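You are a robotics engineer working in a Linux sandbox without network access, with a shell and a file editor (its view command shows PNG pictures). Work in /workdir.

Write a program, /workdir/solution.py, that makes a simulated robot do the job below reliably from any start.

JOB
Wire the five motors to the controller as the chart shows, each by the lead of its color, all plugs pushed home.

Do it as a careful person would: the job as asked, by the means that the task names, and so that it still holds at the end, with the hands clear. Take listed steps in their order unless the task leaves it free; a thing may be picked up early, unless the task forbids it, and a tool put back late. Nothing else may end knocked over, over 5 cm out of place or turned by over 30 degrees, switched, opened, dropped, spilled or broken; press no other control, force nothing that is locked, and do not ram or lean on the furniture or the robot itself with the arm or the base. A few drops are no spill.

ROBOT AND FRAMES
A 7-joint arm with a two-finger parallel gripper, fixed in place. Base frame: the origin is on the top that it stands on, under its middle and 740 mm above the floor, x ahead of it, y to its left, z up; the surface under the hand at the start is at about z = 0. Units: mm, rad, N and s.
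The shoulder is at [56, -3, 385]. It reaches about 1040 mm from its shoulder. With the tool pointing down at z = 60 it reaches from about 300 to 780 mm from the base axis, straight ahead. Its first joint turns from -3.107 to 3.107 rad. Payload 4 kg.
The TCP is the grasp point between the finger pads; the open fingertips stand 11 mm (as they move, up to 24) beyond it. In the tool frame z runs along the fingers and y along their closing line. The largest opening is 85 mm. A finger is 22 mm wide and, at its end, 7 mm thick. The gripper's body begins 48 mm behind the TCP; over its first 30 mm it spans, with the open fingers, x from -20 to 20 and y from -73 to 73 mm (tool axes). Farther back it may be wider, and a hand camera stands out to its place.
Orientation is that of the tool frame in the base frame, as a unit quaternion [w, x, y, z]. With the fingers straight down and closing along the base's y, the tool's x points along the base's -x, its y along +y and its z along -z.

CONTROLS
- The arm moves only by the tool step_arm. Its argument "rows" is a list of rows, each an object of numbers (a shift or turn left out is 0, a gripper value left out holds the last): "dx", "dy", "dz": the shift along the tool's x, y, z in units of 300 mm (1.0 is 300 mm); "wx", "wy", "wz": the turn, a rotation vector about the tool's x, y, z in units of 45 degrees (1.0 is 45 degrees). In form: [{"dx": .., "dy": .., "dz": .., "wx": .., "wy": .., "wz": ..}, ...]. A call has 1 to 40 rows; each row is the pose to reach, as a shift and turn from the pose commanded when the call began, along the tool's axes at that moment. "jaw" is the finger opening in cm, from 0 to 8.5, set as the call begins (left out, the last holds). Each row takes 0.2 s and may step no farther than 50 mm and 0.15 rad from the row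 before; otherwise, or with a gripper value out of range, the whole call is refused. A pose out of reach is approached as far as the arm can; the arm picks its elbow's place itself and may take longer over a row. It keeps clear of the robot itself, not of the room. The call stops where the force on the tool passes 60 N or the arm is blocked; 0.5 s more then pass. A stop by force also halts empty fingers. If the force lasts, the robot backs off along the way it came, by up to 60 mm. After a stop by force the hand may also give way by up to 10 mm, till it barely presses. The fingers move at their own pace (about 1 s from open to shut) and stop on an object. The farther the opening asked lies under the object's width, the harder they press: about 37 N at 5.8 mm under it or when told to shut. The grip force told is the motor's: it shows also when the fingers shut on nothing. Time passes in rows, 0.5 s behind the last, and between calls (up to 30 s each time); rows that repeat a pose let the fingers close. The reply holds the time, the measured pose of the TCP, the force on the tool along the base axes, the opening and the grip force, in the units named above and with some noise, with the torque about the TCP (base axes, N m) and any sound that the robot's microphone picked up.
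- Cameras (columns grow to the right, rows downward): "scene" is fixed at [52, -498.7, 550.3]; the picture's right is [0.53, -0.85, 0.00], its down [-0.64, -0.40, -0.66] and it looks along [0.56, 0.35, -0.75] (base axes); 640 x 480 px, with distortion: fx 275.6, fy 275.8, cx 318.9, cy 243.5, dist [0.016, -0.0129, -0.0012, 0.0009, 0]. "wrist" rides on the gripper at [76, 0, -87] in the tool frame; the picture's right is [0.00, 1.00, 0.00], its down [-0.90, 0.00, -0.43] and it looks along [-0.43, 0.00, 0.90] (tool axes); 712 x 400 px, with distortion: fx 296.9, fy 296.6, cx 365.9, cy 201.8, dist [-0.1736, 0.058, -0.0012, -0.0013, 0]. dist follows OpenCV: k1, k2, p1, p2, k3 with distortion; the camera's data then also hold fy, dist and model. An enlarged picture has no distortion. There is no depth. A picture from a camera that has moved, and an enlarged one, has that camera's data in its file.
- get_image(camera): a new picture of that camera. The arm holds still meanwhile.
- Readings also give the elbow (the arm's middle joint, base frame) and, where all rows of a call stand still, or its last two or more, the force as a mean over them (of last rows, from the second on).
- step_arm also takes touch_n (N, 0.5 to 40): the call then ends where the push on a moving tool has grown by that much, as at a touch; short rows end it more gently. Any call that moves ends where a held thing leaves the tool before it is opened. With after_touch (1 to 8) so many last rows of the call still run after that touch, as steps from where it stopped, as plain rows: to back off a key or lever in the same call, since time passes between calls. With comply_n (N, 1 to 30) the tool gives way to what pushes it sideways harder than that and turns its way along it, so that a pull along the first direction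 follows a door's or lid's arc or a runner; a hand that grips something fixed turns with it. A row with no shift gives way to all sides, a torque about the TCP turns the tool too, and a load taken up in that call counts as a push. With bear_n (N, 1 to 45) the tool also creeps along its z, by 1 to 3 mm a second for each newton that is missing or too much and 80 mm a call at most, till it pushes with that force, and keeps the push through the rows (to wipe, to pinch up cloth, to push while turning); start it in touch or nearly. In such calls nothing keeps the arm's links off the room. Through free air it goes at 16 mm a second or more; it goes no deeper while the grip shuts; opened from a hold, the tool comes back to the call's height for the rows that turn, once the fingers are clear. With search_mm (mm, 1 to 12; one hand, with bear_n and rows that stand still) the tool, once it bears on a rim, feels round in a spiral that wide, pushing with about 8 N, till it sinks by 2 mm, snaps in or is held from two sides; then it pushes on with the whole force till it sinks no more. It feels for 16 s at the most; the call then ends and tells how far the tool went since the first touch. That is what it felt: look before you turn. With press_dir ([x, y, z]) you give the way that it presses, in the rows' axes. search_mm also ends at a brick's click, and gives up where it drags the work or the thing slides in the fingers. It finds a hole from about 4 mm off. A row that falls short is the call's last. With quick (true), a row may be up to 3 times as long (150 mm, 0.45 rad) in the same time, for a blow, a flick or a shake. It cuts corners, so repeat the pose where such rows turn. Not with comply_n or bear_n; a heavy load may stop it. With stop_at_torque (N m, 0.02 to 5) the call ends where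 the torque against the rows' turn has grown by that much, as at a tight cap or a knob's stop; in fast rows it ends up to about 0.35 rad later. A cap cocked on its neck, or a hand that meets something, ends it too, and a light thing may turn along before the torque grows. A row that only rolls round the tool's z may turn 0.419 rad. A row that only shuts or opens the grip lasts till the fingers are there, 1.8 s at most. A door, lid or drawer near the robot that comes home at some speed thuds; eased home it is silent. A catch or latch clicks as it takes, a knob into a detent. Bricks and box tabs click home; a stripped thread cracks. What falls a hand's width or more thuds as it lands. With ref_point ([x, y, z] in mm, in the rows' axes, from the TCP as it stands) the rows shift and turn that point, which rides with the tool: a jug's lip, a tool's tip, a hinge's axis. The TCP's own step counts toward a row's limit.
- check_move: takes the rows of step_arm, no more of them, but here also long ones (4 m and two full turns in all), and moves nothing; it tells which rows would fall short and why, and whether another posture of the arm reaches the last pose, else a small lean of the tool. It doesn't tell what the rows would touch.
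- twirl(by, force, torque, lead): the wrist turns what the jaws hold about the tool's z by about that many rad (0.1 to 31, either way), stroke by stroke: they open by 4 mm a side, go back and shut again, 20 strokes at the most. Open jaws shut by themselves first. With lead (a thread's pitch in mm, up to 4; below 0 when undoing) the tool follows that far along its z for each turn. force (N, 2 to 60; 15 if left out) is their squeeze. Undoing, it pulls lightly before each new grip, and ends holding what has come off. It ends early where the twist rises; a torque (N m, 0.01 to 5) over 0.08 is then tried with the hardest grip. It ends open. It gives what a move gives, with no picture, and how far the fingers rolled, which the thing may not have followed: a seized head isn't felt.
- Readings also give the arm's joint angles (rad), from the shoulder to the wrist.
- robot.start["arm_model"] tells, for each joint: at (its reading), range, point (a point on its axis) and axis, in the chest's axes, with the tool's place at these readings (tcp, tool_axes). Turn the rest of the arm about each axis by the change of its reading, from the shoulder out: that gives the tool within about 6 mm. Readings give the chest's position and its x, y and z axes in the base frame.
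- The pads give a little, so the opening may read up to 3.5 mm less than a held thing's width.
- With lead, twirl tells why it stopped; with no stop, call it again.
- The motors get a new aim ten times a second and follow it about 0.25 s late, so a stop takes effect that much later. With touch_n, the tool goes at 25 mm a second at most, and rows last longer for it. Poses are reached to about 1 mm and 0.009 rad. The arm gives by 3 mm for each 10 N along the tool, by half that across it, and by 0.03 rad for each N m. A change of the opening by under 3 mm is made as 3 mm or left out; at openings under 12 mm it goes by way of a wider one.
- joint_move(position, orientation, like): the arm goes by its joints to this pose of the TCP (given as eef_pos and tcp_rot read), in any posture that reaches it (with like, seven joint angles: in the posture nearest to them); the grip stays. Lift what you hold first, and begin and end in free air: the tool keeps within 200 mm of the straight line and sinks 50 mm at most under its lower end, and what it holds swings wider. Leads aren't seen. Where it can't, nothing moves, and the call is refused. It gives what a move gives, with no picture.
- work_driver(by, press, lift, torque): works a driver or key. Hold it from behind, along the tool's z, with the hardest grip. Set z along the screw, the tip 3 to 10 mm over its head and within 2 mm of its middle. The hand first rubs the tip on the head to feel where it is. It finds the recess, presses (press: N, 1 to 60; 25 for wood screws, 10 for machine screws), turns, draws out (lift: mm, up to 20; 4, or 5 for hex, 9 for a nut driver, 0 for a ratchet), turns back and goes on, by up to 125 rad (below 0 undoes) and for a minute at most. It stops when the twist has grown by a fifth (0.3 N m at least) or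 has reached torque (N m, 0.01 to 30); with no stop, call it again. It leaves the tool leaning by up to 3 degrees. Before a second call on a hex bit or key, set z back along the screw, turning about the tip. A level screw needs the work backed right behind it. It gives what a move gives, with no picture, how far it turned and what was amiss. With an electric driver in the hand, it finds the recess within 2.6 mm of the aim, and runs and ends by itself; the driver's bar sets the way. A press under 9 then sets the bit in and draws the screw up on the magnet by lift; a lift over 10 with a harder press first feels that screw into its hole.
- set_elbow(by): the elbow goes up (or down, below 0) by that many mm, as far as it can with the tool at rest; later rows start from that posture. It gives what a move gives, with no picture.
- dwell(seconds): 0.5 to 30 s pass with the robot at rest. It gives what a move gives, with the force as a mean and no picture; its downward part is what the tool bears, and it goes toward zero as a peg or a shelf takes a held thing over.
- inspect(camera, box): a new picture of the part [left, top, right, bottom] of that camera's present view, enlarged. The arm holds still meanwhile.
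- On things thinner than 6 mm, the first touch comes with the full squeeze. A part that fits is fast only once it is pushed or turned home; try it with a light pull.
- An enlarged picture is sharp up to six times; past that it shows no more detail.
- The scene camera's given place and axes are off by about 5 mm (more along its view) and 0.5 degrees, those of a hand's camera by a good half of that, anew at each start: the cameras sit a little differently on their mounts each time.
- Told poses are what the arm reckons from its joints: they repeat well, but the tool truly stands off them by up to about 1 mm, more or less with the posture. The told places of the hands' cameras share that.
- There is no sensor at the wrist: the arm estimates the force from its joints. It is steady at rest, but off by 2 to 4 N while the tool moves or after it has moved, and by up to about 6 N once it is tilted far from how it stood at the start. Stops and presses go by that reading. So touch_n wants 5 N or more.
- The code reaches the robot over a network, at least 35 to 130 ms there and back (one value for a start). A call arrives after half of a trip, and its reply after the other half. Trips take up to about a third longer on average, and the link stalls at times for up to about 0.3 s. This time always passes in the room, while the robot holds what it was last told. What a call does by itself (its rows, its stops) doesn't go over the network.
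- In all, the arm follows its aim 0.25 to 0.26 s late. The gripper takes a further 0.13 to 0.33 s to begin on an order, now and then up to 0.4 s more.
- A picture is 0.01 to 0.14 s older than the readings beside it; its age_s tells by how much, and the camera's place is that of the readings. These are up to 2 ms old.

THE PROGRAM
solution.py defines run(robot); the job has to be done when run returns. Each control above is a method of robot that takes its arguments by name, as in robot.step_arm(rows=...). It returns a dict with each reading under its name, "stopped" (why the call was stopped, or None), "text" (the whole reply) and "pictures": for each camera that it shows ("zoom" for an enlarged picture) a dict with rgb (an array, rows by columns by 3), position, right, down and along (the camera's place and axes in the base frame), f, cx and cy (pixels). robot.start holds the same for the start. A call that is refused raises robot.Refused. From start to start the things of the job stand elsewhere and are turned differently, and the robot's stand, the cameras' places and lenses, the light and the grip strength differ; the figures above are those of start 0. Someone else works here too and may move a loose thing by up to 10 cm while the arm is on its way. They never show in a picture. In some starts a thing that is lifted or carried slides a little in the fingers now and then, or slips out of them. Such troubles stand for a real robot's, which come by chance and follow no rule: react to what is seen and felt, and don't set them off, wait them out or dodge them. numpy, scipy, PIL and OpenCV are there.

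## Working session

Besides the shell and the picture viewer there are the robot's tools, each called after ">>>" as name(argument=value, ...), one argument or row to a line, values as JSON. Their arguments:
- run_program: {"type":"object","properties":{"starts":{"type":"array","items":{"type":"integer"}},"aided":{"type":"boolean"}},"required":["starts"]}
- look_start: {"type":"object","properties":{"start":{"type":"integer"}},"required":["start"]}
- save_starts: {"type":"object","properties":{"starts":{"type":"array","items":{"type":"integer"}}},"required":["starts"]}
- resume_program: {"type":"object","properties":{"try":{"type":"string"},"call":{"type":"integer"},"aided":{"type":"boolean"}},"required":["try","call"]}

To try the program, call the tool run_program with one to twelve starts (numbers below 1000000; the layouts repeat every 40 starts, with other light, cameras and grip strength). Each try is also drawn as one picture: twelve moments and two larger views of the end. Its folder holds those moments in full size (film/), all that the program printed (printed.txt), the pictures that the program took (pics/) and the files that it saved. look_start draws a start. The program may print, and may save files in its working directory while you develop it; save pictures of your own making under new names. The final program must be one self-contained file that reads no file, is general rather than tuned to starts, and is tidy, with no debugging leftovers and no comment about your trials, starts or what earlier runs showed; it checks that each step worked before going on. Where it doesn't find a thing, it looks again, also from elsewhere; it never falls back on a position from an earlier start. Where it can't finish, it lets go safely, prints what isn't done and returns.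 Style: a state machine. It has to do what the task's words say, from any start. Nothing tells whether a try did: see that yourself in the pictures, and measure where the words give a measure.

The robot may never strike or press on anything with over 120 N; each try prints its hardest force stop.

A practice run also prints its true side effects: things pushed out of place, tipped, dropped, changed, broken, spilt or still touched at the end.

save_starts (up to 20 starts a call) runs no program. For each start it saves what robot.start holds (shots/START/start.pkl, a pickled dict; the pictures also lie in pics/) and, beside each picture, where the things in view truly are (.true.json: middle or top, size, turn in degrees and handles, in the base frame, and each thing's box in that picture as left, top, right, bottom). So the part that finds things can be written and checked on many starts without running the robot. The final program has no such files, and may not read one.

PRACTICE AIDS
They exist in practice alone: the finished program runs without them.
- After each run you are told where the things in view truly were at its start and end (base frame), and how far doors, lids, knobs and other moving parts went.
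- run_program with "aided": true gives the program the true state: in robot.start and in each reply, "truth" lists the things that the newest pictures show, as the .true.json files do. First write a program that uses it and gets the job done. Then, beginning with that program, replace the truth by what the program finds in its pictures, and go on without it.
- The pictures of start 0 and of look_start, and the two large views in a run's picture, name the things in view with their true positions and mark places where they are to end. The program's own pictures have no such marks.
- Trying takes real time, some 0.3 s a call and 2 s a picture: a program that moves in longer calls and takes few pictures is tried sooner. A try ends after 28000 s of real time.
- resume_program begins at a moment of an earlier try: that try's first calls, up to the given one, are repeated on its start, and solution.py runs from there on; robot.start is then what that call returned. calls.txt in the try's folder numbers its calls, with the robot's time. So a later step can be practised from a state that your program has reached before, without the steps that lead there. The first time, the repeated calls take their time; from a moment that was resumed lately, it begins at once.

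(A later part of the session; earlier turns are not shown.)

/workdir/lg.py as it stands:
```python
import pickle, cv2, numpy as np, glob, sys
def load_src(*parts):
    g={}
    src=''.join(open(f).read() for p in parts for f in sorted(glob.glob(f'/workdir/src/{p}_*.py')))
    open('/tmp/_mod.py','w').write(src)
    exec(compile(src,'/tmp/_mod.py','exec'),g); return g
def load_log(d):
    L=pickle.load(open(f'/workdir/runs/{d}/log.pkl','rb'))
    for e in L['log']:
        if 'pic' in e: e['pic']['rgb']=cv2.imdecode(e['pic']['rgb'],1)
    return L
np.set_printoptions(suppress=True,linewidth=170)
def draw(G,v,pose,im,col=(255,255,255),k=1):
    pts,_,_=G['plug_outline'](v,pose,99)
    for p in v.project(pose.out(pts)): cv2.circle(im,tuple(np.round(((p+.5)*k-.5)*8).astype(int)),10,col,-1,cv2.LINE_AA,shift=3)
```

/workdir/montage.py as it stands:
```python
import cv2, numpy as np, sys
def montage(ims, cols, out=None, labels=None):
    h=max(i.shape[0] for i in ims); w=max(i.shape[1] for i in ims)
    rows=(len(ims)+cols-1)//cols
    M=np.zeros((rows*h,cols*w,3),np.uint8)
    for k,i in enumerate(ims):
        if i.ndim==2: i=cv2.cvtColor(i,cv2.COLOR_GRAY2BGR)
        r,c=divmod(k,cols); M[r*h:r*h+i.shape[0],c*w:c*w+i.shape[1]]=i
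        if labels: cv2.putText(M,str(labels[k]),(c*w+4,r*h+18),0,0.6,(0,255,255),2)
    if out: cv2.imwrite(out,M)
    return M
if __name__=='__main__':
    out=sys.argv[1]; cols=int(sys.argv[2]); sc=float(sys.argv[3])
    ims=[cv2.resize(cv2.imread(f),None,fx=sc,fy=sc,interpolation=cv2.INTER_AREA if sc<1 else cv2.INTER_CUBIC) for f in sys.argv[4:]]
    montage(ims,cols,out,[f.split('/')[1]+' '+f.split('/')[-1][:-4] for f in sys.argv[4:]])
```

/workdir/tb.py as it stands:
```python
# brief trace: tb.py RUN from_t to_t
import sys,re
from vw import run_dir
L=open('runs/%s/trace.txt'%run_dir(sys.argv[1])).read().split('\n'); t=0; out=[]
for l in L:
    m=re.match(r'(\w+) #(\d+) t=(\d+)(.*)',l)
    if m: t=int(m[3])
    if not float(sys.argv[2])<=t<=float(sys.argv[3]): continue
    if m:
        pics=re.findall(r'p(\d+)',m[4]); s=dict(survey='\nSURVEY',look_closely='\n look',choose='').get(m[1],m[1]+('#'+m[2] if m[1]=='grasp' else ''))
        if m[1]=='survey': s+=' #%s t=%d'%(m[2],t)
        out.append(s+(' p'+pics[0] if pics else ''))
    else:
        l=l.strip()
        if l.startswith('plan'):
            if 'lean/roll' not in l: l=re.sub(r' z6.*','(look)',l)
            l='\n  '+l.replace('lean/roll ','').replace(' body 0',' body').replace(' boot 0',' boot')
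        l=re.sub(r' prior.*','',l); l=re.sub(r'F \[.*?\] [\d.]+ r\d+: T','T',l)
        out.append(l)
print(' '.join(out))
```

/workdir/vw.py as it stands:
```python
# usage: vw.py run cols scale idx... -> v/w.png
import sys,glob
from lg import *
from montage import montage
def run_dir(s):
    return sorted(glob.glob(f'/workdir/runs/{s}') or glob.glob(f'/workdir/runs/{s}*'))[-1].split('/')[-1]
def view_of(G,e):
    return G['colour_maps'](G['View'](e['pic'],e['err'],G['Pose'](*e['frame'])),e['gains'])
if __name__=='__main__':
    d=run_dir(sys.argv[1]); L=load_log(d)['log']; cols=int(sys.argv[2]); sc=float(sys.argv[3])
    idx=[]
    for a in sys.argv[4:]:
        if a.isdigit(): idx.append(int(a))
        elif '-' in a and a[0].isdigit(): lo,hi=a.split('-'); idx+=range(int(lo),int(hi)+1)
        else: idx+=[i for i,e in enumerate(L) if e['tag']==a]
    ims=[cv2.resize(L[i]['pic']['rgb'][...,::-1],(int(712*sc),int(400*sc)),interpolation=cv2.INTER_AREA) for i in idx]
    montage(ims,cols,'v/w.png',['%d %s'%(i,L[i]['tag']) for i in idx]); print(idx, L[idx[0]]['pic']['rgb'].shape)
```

```bash
cd /workdir && cat runs/059_start157/printed.txt; python tb.py 059_start157 0 5000 | cut -c1-420 | sed -n 30,110p
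```

```text
Not done: the orange lead is not plugged into the motor.
Not done: the yellow lead is not plugged into the controller.
Not done: the yellow lead is not plugged into the motor.
bH g6 g1 r5^ r0 o4^! o4^! o4^++v o4 o9b bC b2^ b7!lif POP b7 o4^+ oC! o4^U oC o9b! o9b! o9b! o9b! o9b! o4^U+ oB! o4^U o9b! o9b! o9b! o9b! o9b! o9b! o4^U o9b! oM o9b! o9b! o9b! o9b! o4^U | seated 7 snapped 7 gaps 9.0..9.0 cpu 264 elbow 304 J4 short 0
 look p62 close 0.98 [87.2 -23.4 6.0]  
  plan b[127 -77]-3 z6 p-2 r-1 cov0 sock 2 boot cost 30.9 end-1 [-3 16] tip -0 snag 2.9 reach 673 
 look p65 close 0.87 [128.7 -78.3 11.6]  
  plan o[87 -23]69 z6 p0 r0 cov13 sock 4 body cost 32.1 end-1 [-0 0] tip 0 snag 0.0 reach 610 lay [206 -120] -139 grasp#219 #223 [86.5 -29.3 24.2] T jaw 18.0 lift p68 held [-6.0 0.2 18.7][1.6 0.6 -0.1] 0.77 18.3 carry line_up p69 held [-6.3 0.2 18.5][2.2 -0.0 -0.1] 0.77 18.3 socket [0.1 -0.0 -0.0] push press 13N/-8.5 25N/-8.7 30N/-8.6 30N/-8.7 30N/-8.6 33N/-9.2 35N/-8.6 2N/-8.7 jaw 18.3 line_up p70 held [-6.1 -0.1 18
SURVEY #275 t=534 p72 o[48 -81]110 o[213 -62]67 y[-358 -54]125 y[-309 -19]124 b[148 -101]-54 b[152 -73]-24  
  plan b[148 -101]-54(look) 
 look p75 close 0.95 [149.0 -101.0 9.3]  
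  plan b[152 -73]-24(look) 
 look p78 close 0.73 [150.4 -74.0 9.4]  
  plan o[48 -81]110 z6 p1 r0 cov0 sock 4 body cost 25.1 end-1 [10 -0] tip 0 snag 0.0 reach 623 
 look p81 close 0.98 [48.1 -80.8 6.5]  
  plan o[48 -81]110 z6 p0 r0 cov0 sock 4 body cost 25.0 end-1 [9 0] tip 0 snag 0.0 reach 620 grasp#299 #303 [50.4 -88.3 25.3] T jaw 18.0 lift p84 held [-5.9 0.3 21.1][0.2 7.2 0.0] 0.94 18.0 carry line_up p85 held [-6.0 0.0 21.3][-0.0 7.3 0.1] 0.94 18.0 socket [-0.0 -0.1 -0.1] push press 10N/-6.4 21N/0.1 snap 2N/0.1 jaw 18.0 
SURVEY #315 t=604 p86 o[213 -62]60 y[-358 -53]125 y[-308 -18]125 b[148 -102]-52 b[151 -74]-24  
  plan o[213 -62]60 z6 p0 r1 cov0 sock 9 boot cost 2.2 [-1 -15] tip 0 snag 0.0 reach 652 
 look p89 close 0.95 [212.4 -61.9 6.6]  
  plan o[212 -62]59 z6 p0 r0 cov0 sock 9 boot cost 2.1 [-0 -17] tip -0 snag 0.0 reach 640 grasp#327 jaw 6.8 lift p92 boot [-0.0 -2.3] 6.8 carry line_up p93 boot [0.0 0.0] 6.8 socket [-0.3 -0.1 -0.3] push press 12N/-9.2 22N/-8.9 26N/-3.0 snap 1N/-2.9 jaw 6.8 
SURVEY #345 t=654 p94 y[-358 -53]125 y[-308 -18]125 b[148 -102]-53 b[151 -75]-24  
  plan b[148 -102]-53(look) 
 look p97 close 0.96 [148.1 -101.8 9.4]  
  plan b[151 -75]-24(look) 
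 look p100 close 0.84 [150.0 -75.1 10.3]  
  plan b[150 -75]-24 z10 p0 r37 cov14 sock None cord 47 cost 23.4 end1 [-0 0] tip 0 snag 0.0 reach 636 grasp#363 #367 [105.4 -59.5 24.4] T jaw 2.5 lift lay_down rest [35 -117 9] hd 89 rise 
SURVEY #381 t=748 p103 y[-358 -53]125 y[-309 -18]125 b[24 -78]107  
  plan b[24 -78]107 z6 p0 r0 cov0 sock 2 body cost 13.3 end0 [8 -0] tip -0 snag 0.0 reach 591 lay [130 -120] -139 
 look p106 close 0.95 [24.0 -77.7 6.4]  
  plan b[24 -78]108 z6 p0 r0 cov0 sock 2 body cost 13.2 end0 [9 0] tip 0 snag 0.0 reach 594 lay [130 -120] -139 grasp#394 #398 [27.8 -84.4 25.3] T jaw 18.0 lift p109 held [-5.5 0.4 21.3][0.1 8.6 -0.0] 0.96 18.0 carry line_up p110 held [-5.5 0.4 21.5][-0.0 6.8 -0.1] 0.94 18.0 socket [-0.3 -0.1 -0.1] push press 11N/-5.8 18N/0.1 snap 2N/0.2 jaw 18.0 
SURVEY #412 t=820 p111 y[-358 -53]125 y[-308 -19]125 b[147 -147]9  
  plan b[147 -147]9 z6 p-1 r-3 cov0 sock 7 body cost 1.0 [-2 -1] tip 3 snag 0.0 reach 704 
 look p114 close 0.93 [147.1 -147.2 6.4]  
  plan b[147 -147]9 z6 p0 r0 cov37 sock 7 body cost 1.9 [17 0] tip 0 snag 0.0 reach 615 grasp#424 #428 [137.8 -149.1 26.4] T jaw 18.0 lift #430 [117.0 -144.5 72.6] T lay_down rest [95 -130 6] hd -4 rise #436 [72.5 -115.9 102.8] F [4 -2 -0] 36.0 r3: the arm was blocked; the commanded pose is now the measu heard: pop #438 [77.2 -111.4 123.5] T #439 [74.8 -124.3 129.1] F [-2 -2 -0] 59.5  heard: pop 
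SURVEY #442 t=875 check_seat p117 gap 4 None gap 4 None check_seat p119 gap 2 0.7 check_seat p120 gap 1 0.4 check_seat p121 gap 0 0.3 check_seat p122 gap 6 0.2 check_seat p123 gap 5 0.2 check_seat p124 gap 9 None gap 9 None 
SURVEY #460 t=895 p126 o[43 -99]98 o[52 -32]172 y[-358 -53]125 y[-309 -18]125 b[95 -130]9  
  plan b[95 -130]9 z6 p-1 r-1 cov0 sock 7 body cost 0.1 [-1 -0] tip 0 snag 0.0 reach 648 
 look p129 close 0.99 [94.6 -130.4 6.3]  
  plan b[95 -130]8 z6 p0 r0 cov5 sock 7 body cost 0.2 [-0 0] tip 0 snag 0.0 reach 642 grasp#472 #476 [90.8 -131.2 24.1] T jaw 18.0 lift p132 held [-3.5 -0.9 19.0][-0.1 -0.6 0.1] 0.90 18.0 carry line_up p133 held [-3.1 0.0 19.5][-0.1 -0.8 -0.2] 0.93 18.0 socket [-0.1 -0.3 -0.5] push press 10N/-6.0 16N/-0.2 snap 2N/-0.1 jaw 18.0 
SURVEY #488 t=944 p134 o[42 -89]87 o[52 -32]171 y[-358 -53]125 y[-308 -18]125  
  plan o[42 -89]87 z6 p5 r-2 cov0 sock 4 body cost 16.6 end-1 [14 0] tip -0 snag 0.0 reach 610 lay [206 -110] 159 
 look p137 close 0.95 [41.4 -91.1 9.0]  
  plan o[41 -91]88 z9 p15 r0 cov0 sock 4 body cost 16.9 end-1 [24 -0] tip 0 snag 0.0 reach 636 lay [206 -110] 159 grasp#500 #504 [41.0 -102.4 26.3] T jaw 18.0 lift p140 held [-4.3 0.3 22.0][-0.2 8.0 -0.2] 0.94 18.0 carry line_up p141 held [-4.4 -0.4 22.5][-0.1 4.2 -0.1] 0.93 18.0 socket [0.3 -0.1 -0.1] push press 12N/-7.6 24N/-7.6 31N/-7.8 31N/-7.7 29N/-7.7 33N/-9.2 38N/-7.7 0N/-7.7 jaw 18.0 line_up p142 held [-4.3 0
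SURVEY #531 t=1030 p143 o[154 -42]153 y[-358 -53]125 y[-308 -18]124  
  plan o[154 -42]153 z6 p0 r0 cov0 sock 9 boot cost 2.1 [0 -16] tip 0 snag 0.0 reach 688 
 look p146 close 0.84 [154.7 -43.1 8.4]  
  plan o[155 -43]158 z8 p12 r-1 cov41 sock None cord 40 cost 7.3 [-0 0] tip 0 snag 0.0 reach 713 grasp#543 #547 [185.1 -65.6 27.8] T jaw 0 
SURVEY #549 t=1060 p149 o[154 -39]152 y[-358 -53]125 y[-309 -18]124  
  plan o[154 -39]152(look) 
 look p152 close 0.87 [155.3 -40.9 8.2]  
  plan o[76 -11]89 z34 p0 r0 cov0 sock 4 body cost 8.5 RESORT [9 0] tip 27 snag 0.0 reach 606 lay [276 -149] 159 
SURVEY #561 t=1077 p155 JOINT [-0.71 0.78 -0.36 1.47 0.30 0.94 -1.31] -> [-0.50 0.74 0.00 1.48 -0.01 0.92 -1.06] o[157 -39]148 y[-358 -53]124  
  plan o[157 -39]148(look) 
 look p158 close 0.87 [155.3 -40.8 8.2]  
  plan o[76 -11]89 z34 p0 r0 cov0 sock 4 body cost 8.5 RESORT [9 0] tip 27 snag 0.0 reach 606 lay [276 -149] 159 
SURVEY #574 t=1098 p161 o[154 -40]154 y[-309 -19]125 y[-358 -53]127  
  plan o[154 -40]154(look) 
 look p164 close 0.87 [155.3 -40.9 8.3]  
  plan o[76 -11]89 z34 p0 r0 cov0 sock 4 body cost 8.5 RESORT [9 0] tip 27 snag 0.0 reach 606 lay [276 -149] 159 grasp#586 jaw 18.0 unplug #592 [75.8 -38.5 52.7] F [0 -0 1] 18.0  heard: pop carry line_up p167 held [-4.2 0.1 19.8][0.1 8.6 -0.2] 0.94 18.0 socket [0.0 0.1 0.1] push press 11N/-6.0 21N/-5.6 24N/0.3 snap 2N/0.4 jaw 18.0 
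SURVEY #605 t=1166 p168 o[316 -125]63 y[-357 -53]125 y[-308 -18]124  
  plan o[316 -125]63(look) 
 look p171 close 0.98 [314.0 -126.3 8.9]  
  plan o[314 -126]65 z9 p11 r0 cov2 sock None cord 48 cost 8.0 [29 0] tip -0 snag 0.0 reach 708 grasp#617 #621 [275.2 -159.1 27.0] T jaw 2.5 lift lay_down rest [85 -126 2] hd 58 rise 
SURVEY #632 t=1228 p174 o[182 -93]110 y[-358 -53]125 y[-308 -18]125  
  plan o[182 -93]110 z6 p0 r0 cov0 sock 9 boot cost 2.1 [-0 -18] tip 0 snag 0.0 reach 654 
 look p177 close 1.00 [181.4 -93.9 6.2]  
  plan o[181 -94]110 z6 p0 r0 cov0 sock 9 boot cost 2.1 [-0 -17] tip -0 snag 0.0 reach 658 grasp#644 #648 [185.9 -121.6 30.6] T jaw 0.0 rise 
SURVEY #656 t=1269 p180 o[176 -88]117 y[-358 -53]125 y[-308 -18]125  
  plan o[176 -88]117 z6 p0 r0 cov0 sock 9 boot cost 7.4 [-1 -16] tip 0 snag 2.2 reach 661 
 look p183 close 0.97 [176.4 -87.8 6.8]  
  plan o[176 -88]117 z6 p0 r0 cov0 sock 9 boot cost 5.2 [-0 -17] tip -0 snag 0.1 reach 661 grasp#668 #672 [183.3 -115.0 30.6] T jaw 0.0 rise 
SURVEY #680 t=1309 p186 o[172 -82]121 y[-358 -53]125 y[-308 -18]125  
  plan o[172 -82]121 z6 p0 r0 cov0 sock 9 boot cost 5.2 [1 -18] tip 0 snag 0.0 reach 662 
 look p189 close 0.96 [172.2 -82.3 6.7]  
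  plan o[172 -82]122 z6 p0 r0 cov0 sock 9 boot cost 5.1 [-0 -17] tip -0 snag 0.0 reach 664 grasp#692 #696 [180.5 -107.8 30.8] T jaw 0.0 rise 
SURVEY #704 t=1350 p192 o[165 -75]128 y[-358 -53]125 y[-308 -18]125  
  plan o[165 -75]128 z6 p0 r0 cov0 sock 9 boot cost 5.2 [0 -16] tip 0 snag 0.0 reach 669 
 look p195 close 0.96 [165.3 -75.5 7.0]  
  plan o[165 -75]128 z7 p0 r-1 cov0 sock 9 boot cost 5.3 [-1 -18] tip 0 snag 0.1 reach 658 grasp#716 #720 [177.3 -100.6 30.7] T jaw 0.0 rise 
SURVEY #728 t=1392 p198 o[160 -71]133 y[-358 -53]125 y[-308 -18]125  
  plan o[160 -71]133 z6 p0 r0 cov0 sock 9 boot cost 5.2 [1 -17] tip -0 snag 0.0 reach 670 
 look p201 close 0.88 [160.4 -70.7 6.3]  
  plan o[160 -71]134 z6 p0 r0 cov8 sock 9 boot cost 6.1 [-0 -17] tip -0 snag 0.0 reach 669 grasp#740 #744 [174.1 -93.6 30.6] T jaw 0.0 rise 
SURVEY #752 t=1435 p204 o[150 -67]139 y[-358 -53]125 y[-309 -18]124  
  plan o[150 -67]139 z6 p-3 r-3 cov2 sock 9 boot cost 5.7 [-3 -21] tip -0 snag 0.0 reach 645 
```

```bash
cd /workdir && python tb.py 059_start157 1435 5000 | cut -c1-330; cat vw.py | head -40
```

```text
SURVEY #752 t=1435 p204 o[150 -67]139 y[-358 -53]125 y[-309 -18]124  
  plan o[150 -67]139 z6 p-3 r-3 cov2 sock 9 boot cost 5.7 [-3 -21] tip -0 snag 0.0 reach 645 
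 look p207 close 0.82 [151.1 -68.7 8.5]  
  plan o[76 -11]89 z34 p0 r0 cov0 sock 4 body cost 8.5 RESORT [9 0] tip 27 snag 0.0 reach 606 lay [246 -120] -170 
SURVEY #764 t=1451 p210 o[153 -67]140 y[-358 -53]124 y[-309 -18]123  
  plan o[76 -11]89 z34 p0 r0 cov0 sock 4 body cost 8.5 RESORT [9 0] tip 27 snag 0.0 reach 606 lay [246 -120] -170 
SURVEY #770 t=1462 p213 o[150 -68]142 y[-309 -19]126 y[-357 -53]127  
  plan o[76 -11]89 z34 p0 r0 cov0 sock 4 body cost 8.5 RESORT [9 0] tip 27 snag 0.0 reach 606 lay [246 -120] -170 grasp#776 jaw 18.0 unplug #782 [75.8 -38.7 52.4] F [-1 -0 1] 18.0  heard: pop carry line_up p216 held [-4.0 0.2 20.9][0.2 4.5 0.5] 0.93 18.0 socket [-0.2 -0.2 -0.3] push press 12N/-7.4 23N/-7.4 31N/-7.6 31N/-7.6 31N/
SURVEY #807 t=1541 p218 o[256 -100]-51 y[-358 -53]125 y[-308 -18]124  
  plan o[256 -100]-51(look) 
 look p221 close 0.96 [255.8 -100.2 9.2]  
  plan o[256 -100]-52 z9 p0 r-23 cov0 sock None boot cost 6.5 [-14 -0] tip 0 snag 0.1 reach 710 grasp#819 #823 [236.7 -75.3 29.4] T jaw 0.0 rise 
SURVEY #831 t=1582 p224 o[255 -109]-58 y[-358 -53]126 y[-308 -18]124  
  plan o[255 -109]-58(look) 
 look p227 close 0.83 [254.3 -109.3 9.7]  
  plan o[76 -11]89 z34 p0 r0 cov0 sock 4 body cost 8.5 RESORT [9 0] tip 27 snag 0.0 reach 606 lay [236 -105] 137 
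SURVEY #843 t=1598 p230 o[255 -108]-60 y[-358 -53]124 y[-309 -17]123  
  plan o[255 -108]-60(look) 
 look p233 close 0.86 [254.2 -109.5 10.3]  
  plan o[76 -11]89 z34 p0 r0 cov0 sock 4 body cost 8.5 RESORT [9 0] tip 27 snag 0.0 reach 606 lay [236 -105] 137 
SURVEY #855 t=1617 p236 o[254 -109]-58 y[-309 -19]126 y[-358 -53]127  
  plan o[254 -109]-58(look) 
 look p239 close 0.84 [254.3 -109.5 10.2]  
  plan o[76 -11]89 z34 p0 r0 cov0 sock 4 body cost 8.5 RESORT [9 0] tip 27 snag 0.0 reach 606 lay [236 -105] 137 grasp#867 jaw 18.0 unplug #873 [75.8 -38.7 52.5] F [-0 -1 0] 18.0  heard: pop carry line_up p242 held [-4.4 -0.1 20.1][0.2 8.1 0.1] 1.00 18.0 socket [-0.2 -0.1 -0.2] push press 9N/-6.0 20N/0.3 snap -1N/0.3 jaw 18.0 
SURVEY #885 t=1686 p243 JOINT [-0.56 0.84 -0.35 1.15 0.28 1.19 -1.36] -> [-0.38 0.81 0.02 1.16 -0.02 1.17 -1.16] o[229 -69]114 y[-358 -53]125 y[-308 -19]125  
  plan o[229 -69]114 z6 p0 r0 cov0 sock 9 boot cost 2.2 [1 -18] tip -0 snag 0.0 reach 699 
 look p246 close 0.99 [228.6 -68.9 6.6]  
  plan o[229 -69]114 z6 p0 r0 cov0 sock 9 boot cost 2.1 [-0 -17] tip -0 snag 0.0 reach 700 grasp#898 #902 [234.4 -96.1 30.6] T jaw 0.0 rise 
SURVEY #910 t=1728 p249 o[222 -63]114 y[-358 -53]125 y[-308 -18]124  
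  plan o[222 -63]114(look) 
 look p252 close 0.99 [222.1 -64.1 7.9]  
  plan o[222 -64]114 z8 p0 r-9 cov0 sock 9 boot cost 5.6 [-0 -27] tip -0 snag 0.1 reach 657 grasp#922 #926 [225.3 -92.2 30.7] T jaw 0.0 rise 
SURVEY #934 t=1770 p255 o[212 -57]120 y[-358 -53]125 y[-308 -18]124  
  plan o[212 -57]120(look) 
 look p258 close 1.00 [212.0 -57.7 8.1]  
  plan o[212 -58]120 z8 p0 r-10 cov0 sock 9 boot cost 5.5 [-0 -28] tip 0 snag 0.0 reach 655 grasp#946 #950 [217.7 -86.0 30.7] T jaw 0.0 rise 
SURVEY #958 t=1811 p261 o[208 -54]121 y[-358 -53]125 y[-308 -18]125  
  plan o[208 -54]121 z6 p0 r0 cov0 sock 9 boot cost 5.1 [0 -18] tip -0 snag 0.0 reach 684 
 look p264 close 0.99 [207.8 -54.1 6.6]  
  plan o[208 -54]123 z6 p0 r0 cov0 sock 9 boot cost 5.1 [-0 -17] tip -0 snag 0.0 reach 689 grasp#970 #974 [217.4 -80.2 30.4] T jaw 0.0 rise 
SURVEY #982 t=1851 p267 o[197 -50]129 y[-358 -53]125 y[-308 -18]124  
  plan o[76 -11]89 z34 p0 r0 cov0 sock 4 body cost 8.5 RESORT [9 0] tip 27 snag 0.0 reach 606 lay [206 -110] 159 
SURVEY #988 t=1858 p270 o[197 -49]127 y[-358 -53]124 y[-310 -17]123  
  plan o[197 -49]127 z6 p0 r-2 cov0 sock 9 boot cost 2.3 [-1 -20] tip 0 snag 0.0 reach 671 
 look p273 close 0.96 [196.7 -50.5 8.4]  
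  plan o[197 -50]129 z8 p0 r-8 cov0 sock 9 boot cost 5.4 [1 -26] tip 0 snag 0.0 reach 669 grasp#1000 #1004 [207.0 -77.4 30.6] T jaw 0.0 rise 
SURVEY #1012 t=1900 p276 o[198 -44]133 y[-358 -53]125 y[-308 -19]125  
  plan o[76 -11]89 z34 p0 r0 cov0 sock 4 body cost 8.5 RESORT [9 0] tip 27 snag 0.0 reach 606 lay [206 -110] 159 
SURVEY #1018 t=1907 p279 o[198 -43]134 y[-358 -53]125 y[-309 -18]122  
  plan o[76 -11]89 z34 p0 r0 cov0 sock 4 body cost 8.5 RESORT [9 0] tip 27 snag 0.0 reach 606 lay [206 -110] 159 
SURVEY #1024 t=1916 p282 o[198 -44]134 y[-309 -18]126 y[-358 -53]127  
  plan o[198 -44]134 z6 p0 r-1 cov0 sock 9 boot cost 7.5 [1 -18] tip -0 snag 2.3 reach 694 
 look p285 close 0.98 [197.8 -43.8 6.6]  
  plan o[198 -44]134 z6 p0 r0 cov0 sock 9 boot cost 5.3 [-0 -17] tip 0 snag 0.2 reach 695 grasp#1036 #1040 [211.4 -68.2 30.6] T jaw 0.0 rise 
SURVEY #1048 t=1957 p288 JOINT [-0.56 0.84 -0.36 1.16 0.29 1.19 -1.37] -> [-0.38 0.81 0.02 1.17 -0.01 1.17 -1.17] o[189 -40]135 y[-358 -53]125 y[-308 -18]125  
  plan o[76 -11]89 z34 p0 r0 cov0 sock 4 body cost 8.5 RESORT [9 0] tip 27 snag 0.0 reach 606 lay [206 -110] 159 
SURVEY #1055 t=1967 p291 o[189 -39]133 y[-358 -53]125 y[-309 -18]121  
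  plan o[189 -39]133 z6 p-1 r-3 cov0 sock 9 boot cost 7.0 [-1 -21] tip -0 snag 1.7 reach 670 
 look p294 close 0.99 [189.5 -41.0 7.9]  
  plan o[76 -11]89 z34 p0 r0 cov0 sock 4 body cost 8.5 RESORT [9 0] tip 27 snag 0.0 reach 606 lay [206 -110] 159 
SURVEY #1067 t=1984 p297 o[188 -41]135 y[-309 -18]125 y[-357 -53]127  
  plan o[188 -41]135 z6 p-1 r-1 cov0 sock 9 boot cost 5.2 [-1 -19] tip 0 snag 0.0 reach 677 
 look p300 close 0.99 [189.7 -40.9 7.3]  
  plan o[76 -11]89 z34 p0 r0 cov0 sock 4 body cost 8.5 RESORT [9 0] tip 27 snag 0.0 reach 606 lay [206 -110] 159 grasp#1079 jaw 18.0 unplug #1085 [75.9 -38.4 52.6] F [-1 -1 -0] 18.0  heard: pop carry line_up p303 held [-3.7 -0.0 20.4][-0.2 8.0 0.2] 0.94 18.0 socket [-0.1 -0.1 -0.2] push press 11N/-6.1 19N/-0.5 snap 3N/-0.4 jaw 1
SURVEY #1097 t=2050 p304 o[209 -76]121 y[-358 -53]125 y[-308 -19]124  
  plan o[209 -76]121 z6 p0 r0 cov0 sock 9 boot cost 2.1 [-0 -16] tip 0 snag 0.0 reach 698 
 look p307 close 1.00 [209.3 -76.1 6.4]  
  plan o[209 -76]122 z6 p0 r0 cov0 sock 9 boot cost 2.1 [-0 -17] tip -0 snag 0.0 reach 696 grasp#1109 #1113 [217.9 -102.0 30.5] T jaw 0.0 rise 
SURVEY #1121 t=2091 p310 o[207 -68]118 y[-358 -53]125 y[-308 -18]124  
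  plan o[207 -68]118(look) 
 look p313 close 0.90 [207.8 -68.5 7.3]  
  plan o[208 -68]118 z7 p0 r-9 cov0 sock None body cost 6.2 [-0 -7] tip 0 snag 0.0 reach 708 grasp#1133 jaw 18.3 lift lay_down rest [110 -85 6] hd 58 rise 
SURVEY #1148 t=2144 p316 o[108 -87]103 y[-358 -53]125 y[-308 -18]125  
  plan o[108 -87]103 z6 p-1 r4 cov0 sock 9 boot cost 5.6 [-1 -13] tip -0 snag 3.2 reach 594 
 look p319 close 0.97 [109.0 -86.9 6.9]  
  plan o[109 -87]102 z6 p0 r0 cov1 sock 9 boot cost 2.2 [-0 -17] tip -0 snag 0.0 reach 577 grasp#1160 #1164 [108.2 -113.4 30.6] T jaw 0.0 rise 
SURVEY #1172 t=2184 p322 o[103 -80]115 y[-358 -53]125 y[-309 -18]125  
  plan o[103 -80]115 z6 p0 r-1 cov0 sock 9 boot cost 7.6 [-1 -19] tip -0 snag 2.4 reach 580 
 look p325 close 0.97 [102.4 -80.2 5.9]  
  plan o[102 -80]116 z6 p0 r0 cov0 sock 9 boot cost 5.1 [-0 -17] tip -0 snag 0.0 reach 589 grasp#1184 #1188 [108.1 -106.8 30.5] T jaw 0.0 rise 
SURVEY #1196 t=2225 p328 o[97 -75]127 y[-358 -53]125 y[-309 -18]125  
  plan o[76 -11]89 z34 p0 r0 cov0 sock 4 body cost 8.5 RESORT [9 0] tip 27 snag 0.0 reach 606 lay [276 -149] 159 
SURVEY #1202 t=2232 p331 o[96 -76]127 y[-358 -53]124 y[-309 -18]123  
  plan o[96 -76]127 z6 p0 r0 cov0 sock 9 boot cost 5.1 [0 -18] tip 0 snag 0.0 reach 601 
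 look p334 close 0.96 [96.2 -75.6 6.6]  
  plan o[96 -76]127 z6 p0 r0 cov0 sock 9 boot cost 5.1 [-0 -17] tip -0 snag 0.0 reach 600 grasp#1214 #1218 [106.2 -100.1 30.2] T jaw 0.0 rise 
SURVEY #1226 t=2274 p337 o[94 -71]135 y[-358 -53]125 y[-308 -18]125  
  plan o[94 -71]135 z6 p0 r-1 cov0 sock 9 boot cost 8.2 [-1 -19] tip -0 snag 3.0 reach 603 
 look p340 close 0.97 [93.5 -70.3 6.4]  
  plan o[93 -70]135 z6 p0 r0 cov0 sock 9 boot cost 6.1 [-0 -17] tip -0 snag 1.0 reach 609 grasp#1238 #1242 [107.4 -94.1 30.3] T jaw 0.0 rise 
SURVEY #1250 t=2315 p343 o[89 -67]142 y[-358 -53]125 y[-309 -18]124  
  plan o[76 -11]89 z34 p0 r0 cov0 sock 4 body cost 8.5 RESORT [9 0] tip 27 snag 0.0 reach 606 lay [276 -149] 159 
SURVEY #1256 t=2323 p346 o[89 -67]142 y[-358 -53]125 y[-309 -18]122  
  plan o[76 -11]89 z34 p0 r0 cov0 sock 4 body cost 8.5 RESORT [9 0] tip 27 snag 0.0 reach 606 lay [276 -149] 159 
SURVEY #1262 t=2332 p349 o[89 -67]146 y[-309 -19]125 y[-358 -53]126  
  plan o[76 -11]89 z34 p0 r0 cov0 sock 4 body cost 8.5 RESORT [9 0] tip 27 snag 0.0 reach 606 lay [276 -149] 159 grasp#1268 jaw 18.0 unplug #1274 [77.0 -38.2 52.5] F [0 -1 1] 18.0  heard: pop carry line_up p352 held [-3.9 -0.0 20.5][0.2 7.7 0.2] 1.00 18.0 socket [0.0 -0.1 -0.1] push press 11N/-5.9 22N/-3.8 27N/0.1 snap 3N/0.3 ja
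SURVEY #1287 t=2391 p353 o[293 -162]-62 y[-358 -53]125 y[-309 -18]125  
  plan o[76 -11]89 z34 p0 r0 cov0 sock 4 body cost 8.5 RESORT [9 0] tip 27 snag 0.0 reach 606 lay [276 -149] 159 leave report
# usage: vw.py run cols scale idx... -> v/w.png
import sys,glob
from lg import *
from montage import montage
def run_dir(s):
    return sorted(glob.glob(f'/workdir/runs/{s}') or glob.glob(f'/workdir/runs/{s}*'))[-1].split('/')[-1]
def view_of(G,e):
    return G['colour_maps'](G['View'](e['pic'],e['err'],G['Pose'](*e['frame'])),e['gains'])
if __name__=='__main__':
    d=run_dir(sys.argv[1]); L=load_log(d)['log']; cols=int(sys.argv[2]); sc=float(sys.argv[3])
    idx=[]
    for a in sys.argv[4:]:
        if a.isdigit(): idx.append(int(a))
        elif '-' in a and a[0].isdigit(): lo,hi=a.split('-'); idx+=range(int(lo),int(hi)+1)
        else: idx+=[i for i,e in enumerate(L) if e['tag']==a]
    ims=[cv2.resize(L[i]['pic']['rgb'][...,::-1],(int(712*sc),int(400*sc)),interpolation=cv2.INTER_AREA) for i in idx]
    montage(ims,cols,'v/w.png',['%d %s'%(i,L[i]['tag']) for i in idx]); print(idx, L[idx[0]]['pic']['rgb'].shape)
```

```bash
cd /workdir && cat src/e_arm.py && cat src/d_plug.py | sed -n 1,80p
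```

```text
# ---------------------------------------------------------------- the arm

UPPER_ARM, FOREARM, WRIST_TO_TCP = 421.0, 314.5, 309.5
SHORTEST_REACH, LONGEST_REACH = 252.0, 728.0
LARGEST_TWIST = 2.9
WIDEST_OPENING = 85.0
# with the upper arm any steeper than this, the elbow tends to swing out to one side
LEAST_SLANT = 0.1


class Arm:
    """Moves the tool and takes pictures; all poses are in self.frame."""

    def __init__(self, robot):
        self.robot = robot
        self.reading = robot.start
        self.frame = BASE
        joints = np.add(robot.start["chest position"], robot.start["arm_model"]["point"])
        self.shoulder_in_base = np.r_[joints[0, :2], joints[1, 2]]
        self.camera_error = np.zeros(6)
        self.gains = np.ones(3)
        self.heard = set()
        self.wide = View(robot.start["pictures"]["wrist"])
        self.mount = self.pose.inverse() @ self.wide.told

    @property
    def pose(self):
        w, x, y, z = self.reading["tcp_rot"]
        return self.frame.inverse() @ Pose(self.reading["eef_pos"], Rotation.from_quat([x, y, z, w]).as_matrix())

    @property
    def shoulder(self):
        return self.frame.into(self.shoulder_in_base)

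    @property
    def force(self):
        return np.array(self.reading["ft_force"]) @ self.frame.R

    @property
    def opening(self):
        return self.reading["grip_width"]

    @property
    def is_gripping(self):
        return self.reading["grasp_force"] > 5

    def call(self, control, **arguments):
        reply = getattr(self.robot, control)(**arguments)
        for sounds in re.findall(r"heard:(.*)", reply["text"]):
            self.heard.update(re.findall(r"\w+", sounds))
        return reply

    def wrist(self, pose):
        """The wrist's place as seen from the shoulder."""
        return pose.p - WRIST_TO_TCP * pose.R[:, 2] - self.shoulder

    def bends(self, pose):
        """The upper arm's slant and the elbow's bend in this pose, with the elbow up."""
        wrist = self.wrist(pose)
        reach = np.linalg.norm(wrist)
        cosines = [wrist[2] / reach, (UPPER_ARM ** 2 + reach ** 2 - FOREARM ** 2) / (2 * UPPER_ARM * reach),
                   (reach ** 2 - UPPER_ARM ** 2 - FOREARM ** 2) / (2 * UPPER_ARM * FOREARM)]
        slant, inner, elbow = np.arccos(np.clip(cosines, -1, 1))
        return slant - inner, elbow

    def can_reach(self, pose, margin=0.0):
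        return (SHORTEST_REACH + margin <= np.linalg.norm(self.wrist(pose)) <= LONGEST_REACH - margin
                and self.bends(pose)[0] > LEAST_SLANT)

    def split(self, pose):
        """The tool's heading, and the tilt that is left when that is taken out."""
        axis = np.cross(-UP, pose.R[:, 2])
        tilt = unit(axis) * np.arctan2(np.linalg.norm(axis), -pose.R[2, 2])
        return heading_of(-(turn(-tilt) @ pose.R)[:, 0]), tilt

    def bearing(self, pose):
        return heading_of(self.wrist(pose))

    def twist(self, pose):
        """About the last joint's angle in this pose, with the elbow up."""
        return wrap(self.split(pose)[0] - self.bearing(pose) - np.pi)

    def turns_directly(self, start, goal):
        """Whether the last joint lets the tool turn the short way between two poses, which spares a cord a twist."""
        swing = wrap(self.split(goal)[0] - self.split(start)[0]) - wrap(self.bearing(goal) - self.bearing(start))
        return abs(self.twist(start) + swing) < np.pi

    def path(self, poses, pace):
        """Small steps through the poses, turning the way that the last joint allows."""
        here = self.pose
        twist = self.reading["joint angles"][6]
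        twist += wrap(self.twist(here) - twist)
        steps = []
        for goal in poses:
            (heading, tilt), (goal_heading, goal_tilt) = self.split(here), self.split(goal)
            swing = wrap(goal_heading - heading)
            change = swing - wrap(self.bearing(goal) - self.bearing(here))
            if abs(twist + change) > np.pi and abs(twist + change) > abs(twist) + 0.05:
                extra = -2 * np.pi * np.sign(twist + change)
                swing, change = swing + extra, change + extra
            twist += change
            angle = abs(swing) + np.linalg.norm(goal_tilt - tilt)
            count = int(np.ceil(max(np.linalg.norm(goal.p - here.p) / pace, angle / min(0.14, pace / 180), 1e-3)))
            for part in np.arange(1, count + 1) / count:
                steps.append(Pose(here.p + part * (goal.p - here.p),
                                  turn(tilt + part * (goal_tilt - tilt)) @ hand_axes(heading + part * swing)))
            here = goal
        return steps

    def run_rows(self, steps, base, **options):
        rows = []
        for step in steps:
            local = base.inverse() @ step
            values = np.r_[local.p / 300, turn_vector(local.R) / (np.pi / 4)]
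            rows.append(dict(zip(("dx", "dy", "dz", "wx", "wy", "wz"), map(float, values))))
        self.reading = self.call("step_arm", rows=rows, **options)
        return self.reading["stopped"] is None

    def move(self, *poses, pace=40.0, rest=0, **options):
        """Go through the poses at pace mm a row; False if the arm was stopped."""
        steps = self.path(poses, pace)
        steps += steps[-1:] * rest
        base = self.pose
        while steps:
            count = 1
            while count < min(len(steps), 40) and np.linalg.norm(turn_vector(base.R.T @ steps[count].R)) < 2.9:
                count += 1
            if not self.run_rows(steps[:count], base, **options):
                return False
            base, steps = steps[count - 1], steps[count:]
        return True

    def is_at(self, pose):
        return np.linalg.norm(self.pose.p - pose.p) < 4 and np.linalg.norm(turn_vector(self.pose.R.T @ pose.R)) < 0.05

    def press(self, goal, way, pivot, schedule):
        """Push toward a pose with each (force, turn about the pivot) until a snap is heard, then ease off.

        The arm gives and bends under the load, so it is aimed ahead by what it gave before. True if it snapped."""
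        aim, unloaded = self.pose, self.force
        push, give, bend = 0.0, 0.0, np.zeros(3)
        self.heard.discard("snap")

        def aim_at(target):
            change = aim.inverse() @ target
            count = int(max(np.linalg.norm(change.p) / 3, np.linalg.norm(turn_vector(change.R)) / 0.018, 1))
            parts = np.arange(1, count + 1) / count
            steps = [aim @ Pose(part * change.p, turn(part * turn_vector(change.R))) for part in parts]
            return self.run_rows(steps, aim)

        for force, rock in schedule:
            wanted, growth = goal.turned(rock, pivot), min(force / max(push, 5), 2.5)
            lead = (self.pose.p - wanted.p) @ way + min(give * growth, give + 16) + 1.5 if give else 3.0
            target = Pose(wanted.p + min(lead, 55) * way, turn(bend * growth) @ wanted.R)
            aim = target if aim_at(target) else self.pose
            push = (unloaded - self.force) @ way
            give, bend = (aim.p - self.pose.p) @ way, turn_vector(aim.R @ self.pose.R.T)
            if "snap" in self.heard or self.reading["stopped"] or (self.pose.p - goal.p) @ way > 4:
                break
        aim_at(Pose(aim.p - give * way, goal.R))
        return "snap" in self.heard

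    def plain_posture(self, pose):
        """About the joints' angles for a pose, with the elbow up and the wrist straight."""
        slant, elbow = self.bends(pose)
        bearing = wrap(self.bearing(pose) + heading_of(self.frame.R[:, 0]))
        return np.array([bearing, slant, 0, elbow, 0, np.pi - slant - elbow, self.twist(pose)])

    def contortion(self):
        """By how many rad the shoulder, the elbow's swing or the forearm's roll has left the plain posture."""
        return np.abs(self.plain_posture(self.pose) - self.reading["joint angles"])[[0, 2, 4]].max()

    def straighten(self, pose):
        """Go by the joints to a pose, in the plain posture."""
        goal = self.frame @ pose
        orientation = np.roll(Rotation.from_matrix(goal.R).as_quat(), 1)
        try:
            self.reading = self.call("joint_move", position=goal.p.tolist(), orientation=orientation.tolist(),
                                     like=self.plain_posture(pose).tolist())
        except self.robot.Refused:
            self.reading = self.call("set_elbow", by=300)

    def grip(self, opening):
        self.reading = self.call("step_arm", rows=[{}], jaw=min(opening, WIDEST_OPENING) / 10)

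    def camera_view(self, pose):
        """The hand camera's view as it would be with the tool in this pose."""
        self.wide.told = pose @ self.mount
        self.wide.correct(self.camera_error)
        return self.wide

    def look(self, target=None, zoom=1.0):
        """A picture from the hand, enlarged around a point if one is given."""
        if target is None:
            picture = self.call("get_image", camera="wrist")["pictures"]["wrist"]
        else:
            wide = self.camera_view(self.pose)
            half = wide.size / 2 / zoom
            middle = np.clip(wide.project(target), half, wide.size - half)
            box = [int(v) for v in np.r_[middle - half, middle + half]]
            picture = self.call("inspect", camera="wrist", box=box)["pictures"]["zoom"]
        return colour_maps(View(picture, self.camera_error, self.frame), self.gains)


# ---------------------------------------------------------------- plugs
# Plug frame: origin in the middle of the body, x toward the nose, y across its width.

BODY_HALF = np.array([12.0, 9.0, 6.0])
NOSE_TIP = 20.2
# each part is a convex core and the radius by which it is rounded
PLUG_PARTS = {
    "body": (grid([-10.5, 10.5], [-7.35, 7.35], [-4.5, 4.5]), 1.5),
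    "boot": (np.array([[x, r * np.cos(a), r * np.sin(a)] for x, r in ((-12, 3.7), (-21, 2.6))
                       for a in np.arange(16) * np.pi / 8]), 0.0),
    "nose": (np.r_[grid([12, 18.7], [-6.25, 6.25], [-2.6, 2.6]), grid([NOSE_TIP], [-5.05, 5.05], [-1.4, 1.4])], 0.0)}
# how far a plug's pose may differ from the guess: mm along and rad about its own axes
LYING = np.array([5.0, 5.0, 0.5, 0.06, 0.06, 0.3, 0.05])
RESTING = np.array([5.0, 5.0, 5.0, 0.4, 0.25, 0.3, 0.05])
HELD = np.array([1.5, 1.2, 0.6, 0.03, 0.03, 0.02, 0.5])
HELD_ASKEW = np.array([1.5, 1.2, 1.2, 0.03, 0.08, 0.02, 0.5])
SLIPPED = np.array([4.0, 1.5, 4.0, 0.15, 0.3, 0.02, 0.5])
SEATED = np.array([4.0, 2.0, 0.2, 0.02, 0.02, 0.03, 0.05])
ALL_HEADINGS = [flat_pose(0, 0, heading) for heading in np.arange(24) * np.pi / 12]


def hull_of(pixels):
    return cv2.convexHull(pixels.astype(np.float32), returnPoints=False)[:, 0]


def plug_outline(view, pose, front):
    """Points of the plug's visible outline in its own frame, their outward ways, and which are on the nose."""
    eye = pose.into(view.pose.p)
    scale = view.scale(pose.p)
    flat = {name: view.project(pose.out(core)) for name, (core, _) in PLUG_PARTS.items()}
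    hulls = {name: hull_of(pixels) for name, pixels in flat.items()}
    outline = []
    for name, (core, radius) in PLUG_PARTS.items():
        hiders = set(PLUG_PARTS) - {name} - ({"nose"} if name == "body" and eye[0] < BODY_HALF[0] else set())
        for a, b in zip(core[hulls[name]], core[np.roll(hulls[name], -1)]):
            count = int(np.linalg.norm(b - a) / 1.2)
            way = unit(np.cross(b - a, a - eye))
            way *= np.sign(way @ (a - core.mean(0)))
            for part in (np.arange(count) + 0.5) / max(count, 1):
                point = a + part * (b - a) + radius * way
                pixel = tuple(view.project(pose.out(point)))
                if all(cv2.pointPolygonTest(flat[other][hulls[other]].astype(np.float32), pixel, True)
                       < -(PLUG_PARTS[other][1] + 0.6) * scale for other in hiders):
                    outline.append(np.r_[point, way, name == "nose"])
    outline = np.array([entry for entry in outline if entry[0] < front])
    return outline[:, :3], outline[:, 3:6], outline[:, 6] > 0


def find_edges(view, colour, pixels, normals, on_nose, reach):
    """Where the lead's colour or the white nose ends, within reach pixels along each normal, and how surely."""
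    strong, weak = LEAD_COLOURS[colour][3:]
    steps = np.arange(-reach - 4, reach + 4, 0.5)
    strips = sample(view.maps["balanced"], pixels[:, None] + steps[:, None] * normals[:, None])
    drops = gaussian_filter1d(-np.log(strips + 12), 1.5, axis=1, order=1) * 2
    slopes = np.where(on_nose[:, None], np.linalg.norm(drops, axis=2) / 2, drops[..., strong] - drops[..., weak])
    slopes = np.minimum(slopes, 0.1 + 0.1 * slopes) * np.exp(-0.5 * (steps / reach) ** 2)
    near = np.abs(steps - steps[slopes.argmax(1)][:, None]) < 3.1
    sharp = np.linalg.norm(gaussian_filter1d(strips, 1.2, axis=1, order=1), axis=2) * near
    caps = np.maximum(sharp - 0.6 * sharp.max(1, keepdims=True), 0) + 1e-12
    edges = pixels + normals * (caps @ steps / caps.sum(1))[:, None]
    return edges, ramp(slopes.max(1), 0.015, 0.05) * view.inside(edges, 4)


def fit_plug(views, colour, guess, spread, front=NOSE_TIP + 1):
    """Fit a plug's pose to the edges near a guess, leaving out its outline ahead of x = front.

    Returns the pose and the share of the outline that was found."""
    scale = views[0].scale(guess.p)
    noise = 0.07 + 0.25 / scale
    # the pose's change, the outline's swelling by blur, and that of the flanks, which fingers may shade
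    change, spread = np.zeros(8), np.r_[spread[:6], 0.2 / scale, spread[6]]

    def moved(change):
        return guess @ Pose(change[:3], turn(change[3:6]))

    def sighting(view, pose, reach):
        points, ways, on_nose = plug_outline(view, pose, front)
        on_flank = (np.abs(ways[:, 1]) > 0.7) & (np.abs(points[:, 0]) < BODY_HALF[0])
```

```bash
cd /workdir && python vw.py 059_start157 3 0.7 89-91 177-179 246-248; grep -n "grasp #644" -A12 runs/059_start157/trace.txt | cut -c1-250; sed -n 640,652p runs/059_start157/calls.txt | cut -c1-250
```

```text
[89, 90, 91, 177, 178, 179, 246, 247, 248] (398, 712, 3)
384:grasp #644 t=1244
385-    #648 [185.9 -121.6 30.6] F [-0 -1 2] 13.6 r13: T
386-    jaw 0.0
387-rise #652 t=1259
388-survey #656 t=1269 p180 p181 p182
389-    o[176 -88]117 y[-358 -53]125 y[-308 -18]125
390-choose #662 t=1276
391-    plan o[176 -88]117 z6 p0 r0 cov0 sock 9 boot 0 cost 7.4 lean/roll [-1 -16] tip 0 snag 2.2 reach 661
392-look_closely #662 t=1276 p183 p184 p185
393-    close 0.97 [176.4 -87.8 6.8]
394-choose #668 t=1285
395-    plan o[176 -88]117 z6 p0 r0 cov0 sock 9 boot 0 cost 5.2 lean/roll [-0 -17] tip -0 snag 0.1 reach 661
396-grasp #668 t=1285
640 1240.1 s inspect
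641 1242.3 s step_arm
642 1242.4 s inspect
643 1244.5 s step_arm
644 1244.5 s inspect
645 1248.3 s step_arm
646 1249.5 s step_arm
647 1250.9 s step_arm
648 1254.0 s step_arm
649 1255.4 s step_arm
650 1256.6 s step_arm
651 1257.8 s step_arm
652 1259.3 s step_arm
```

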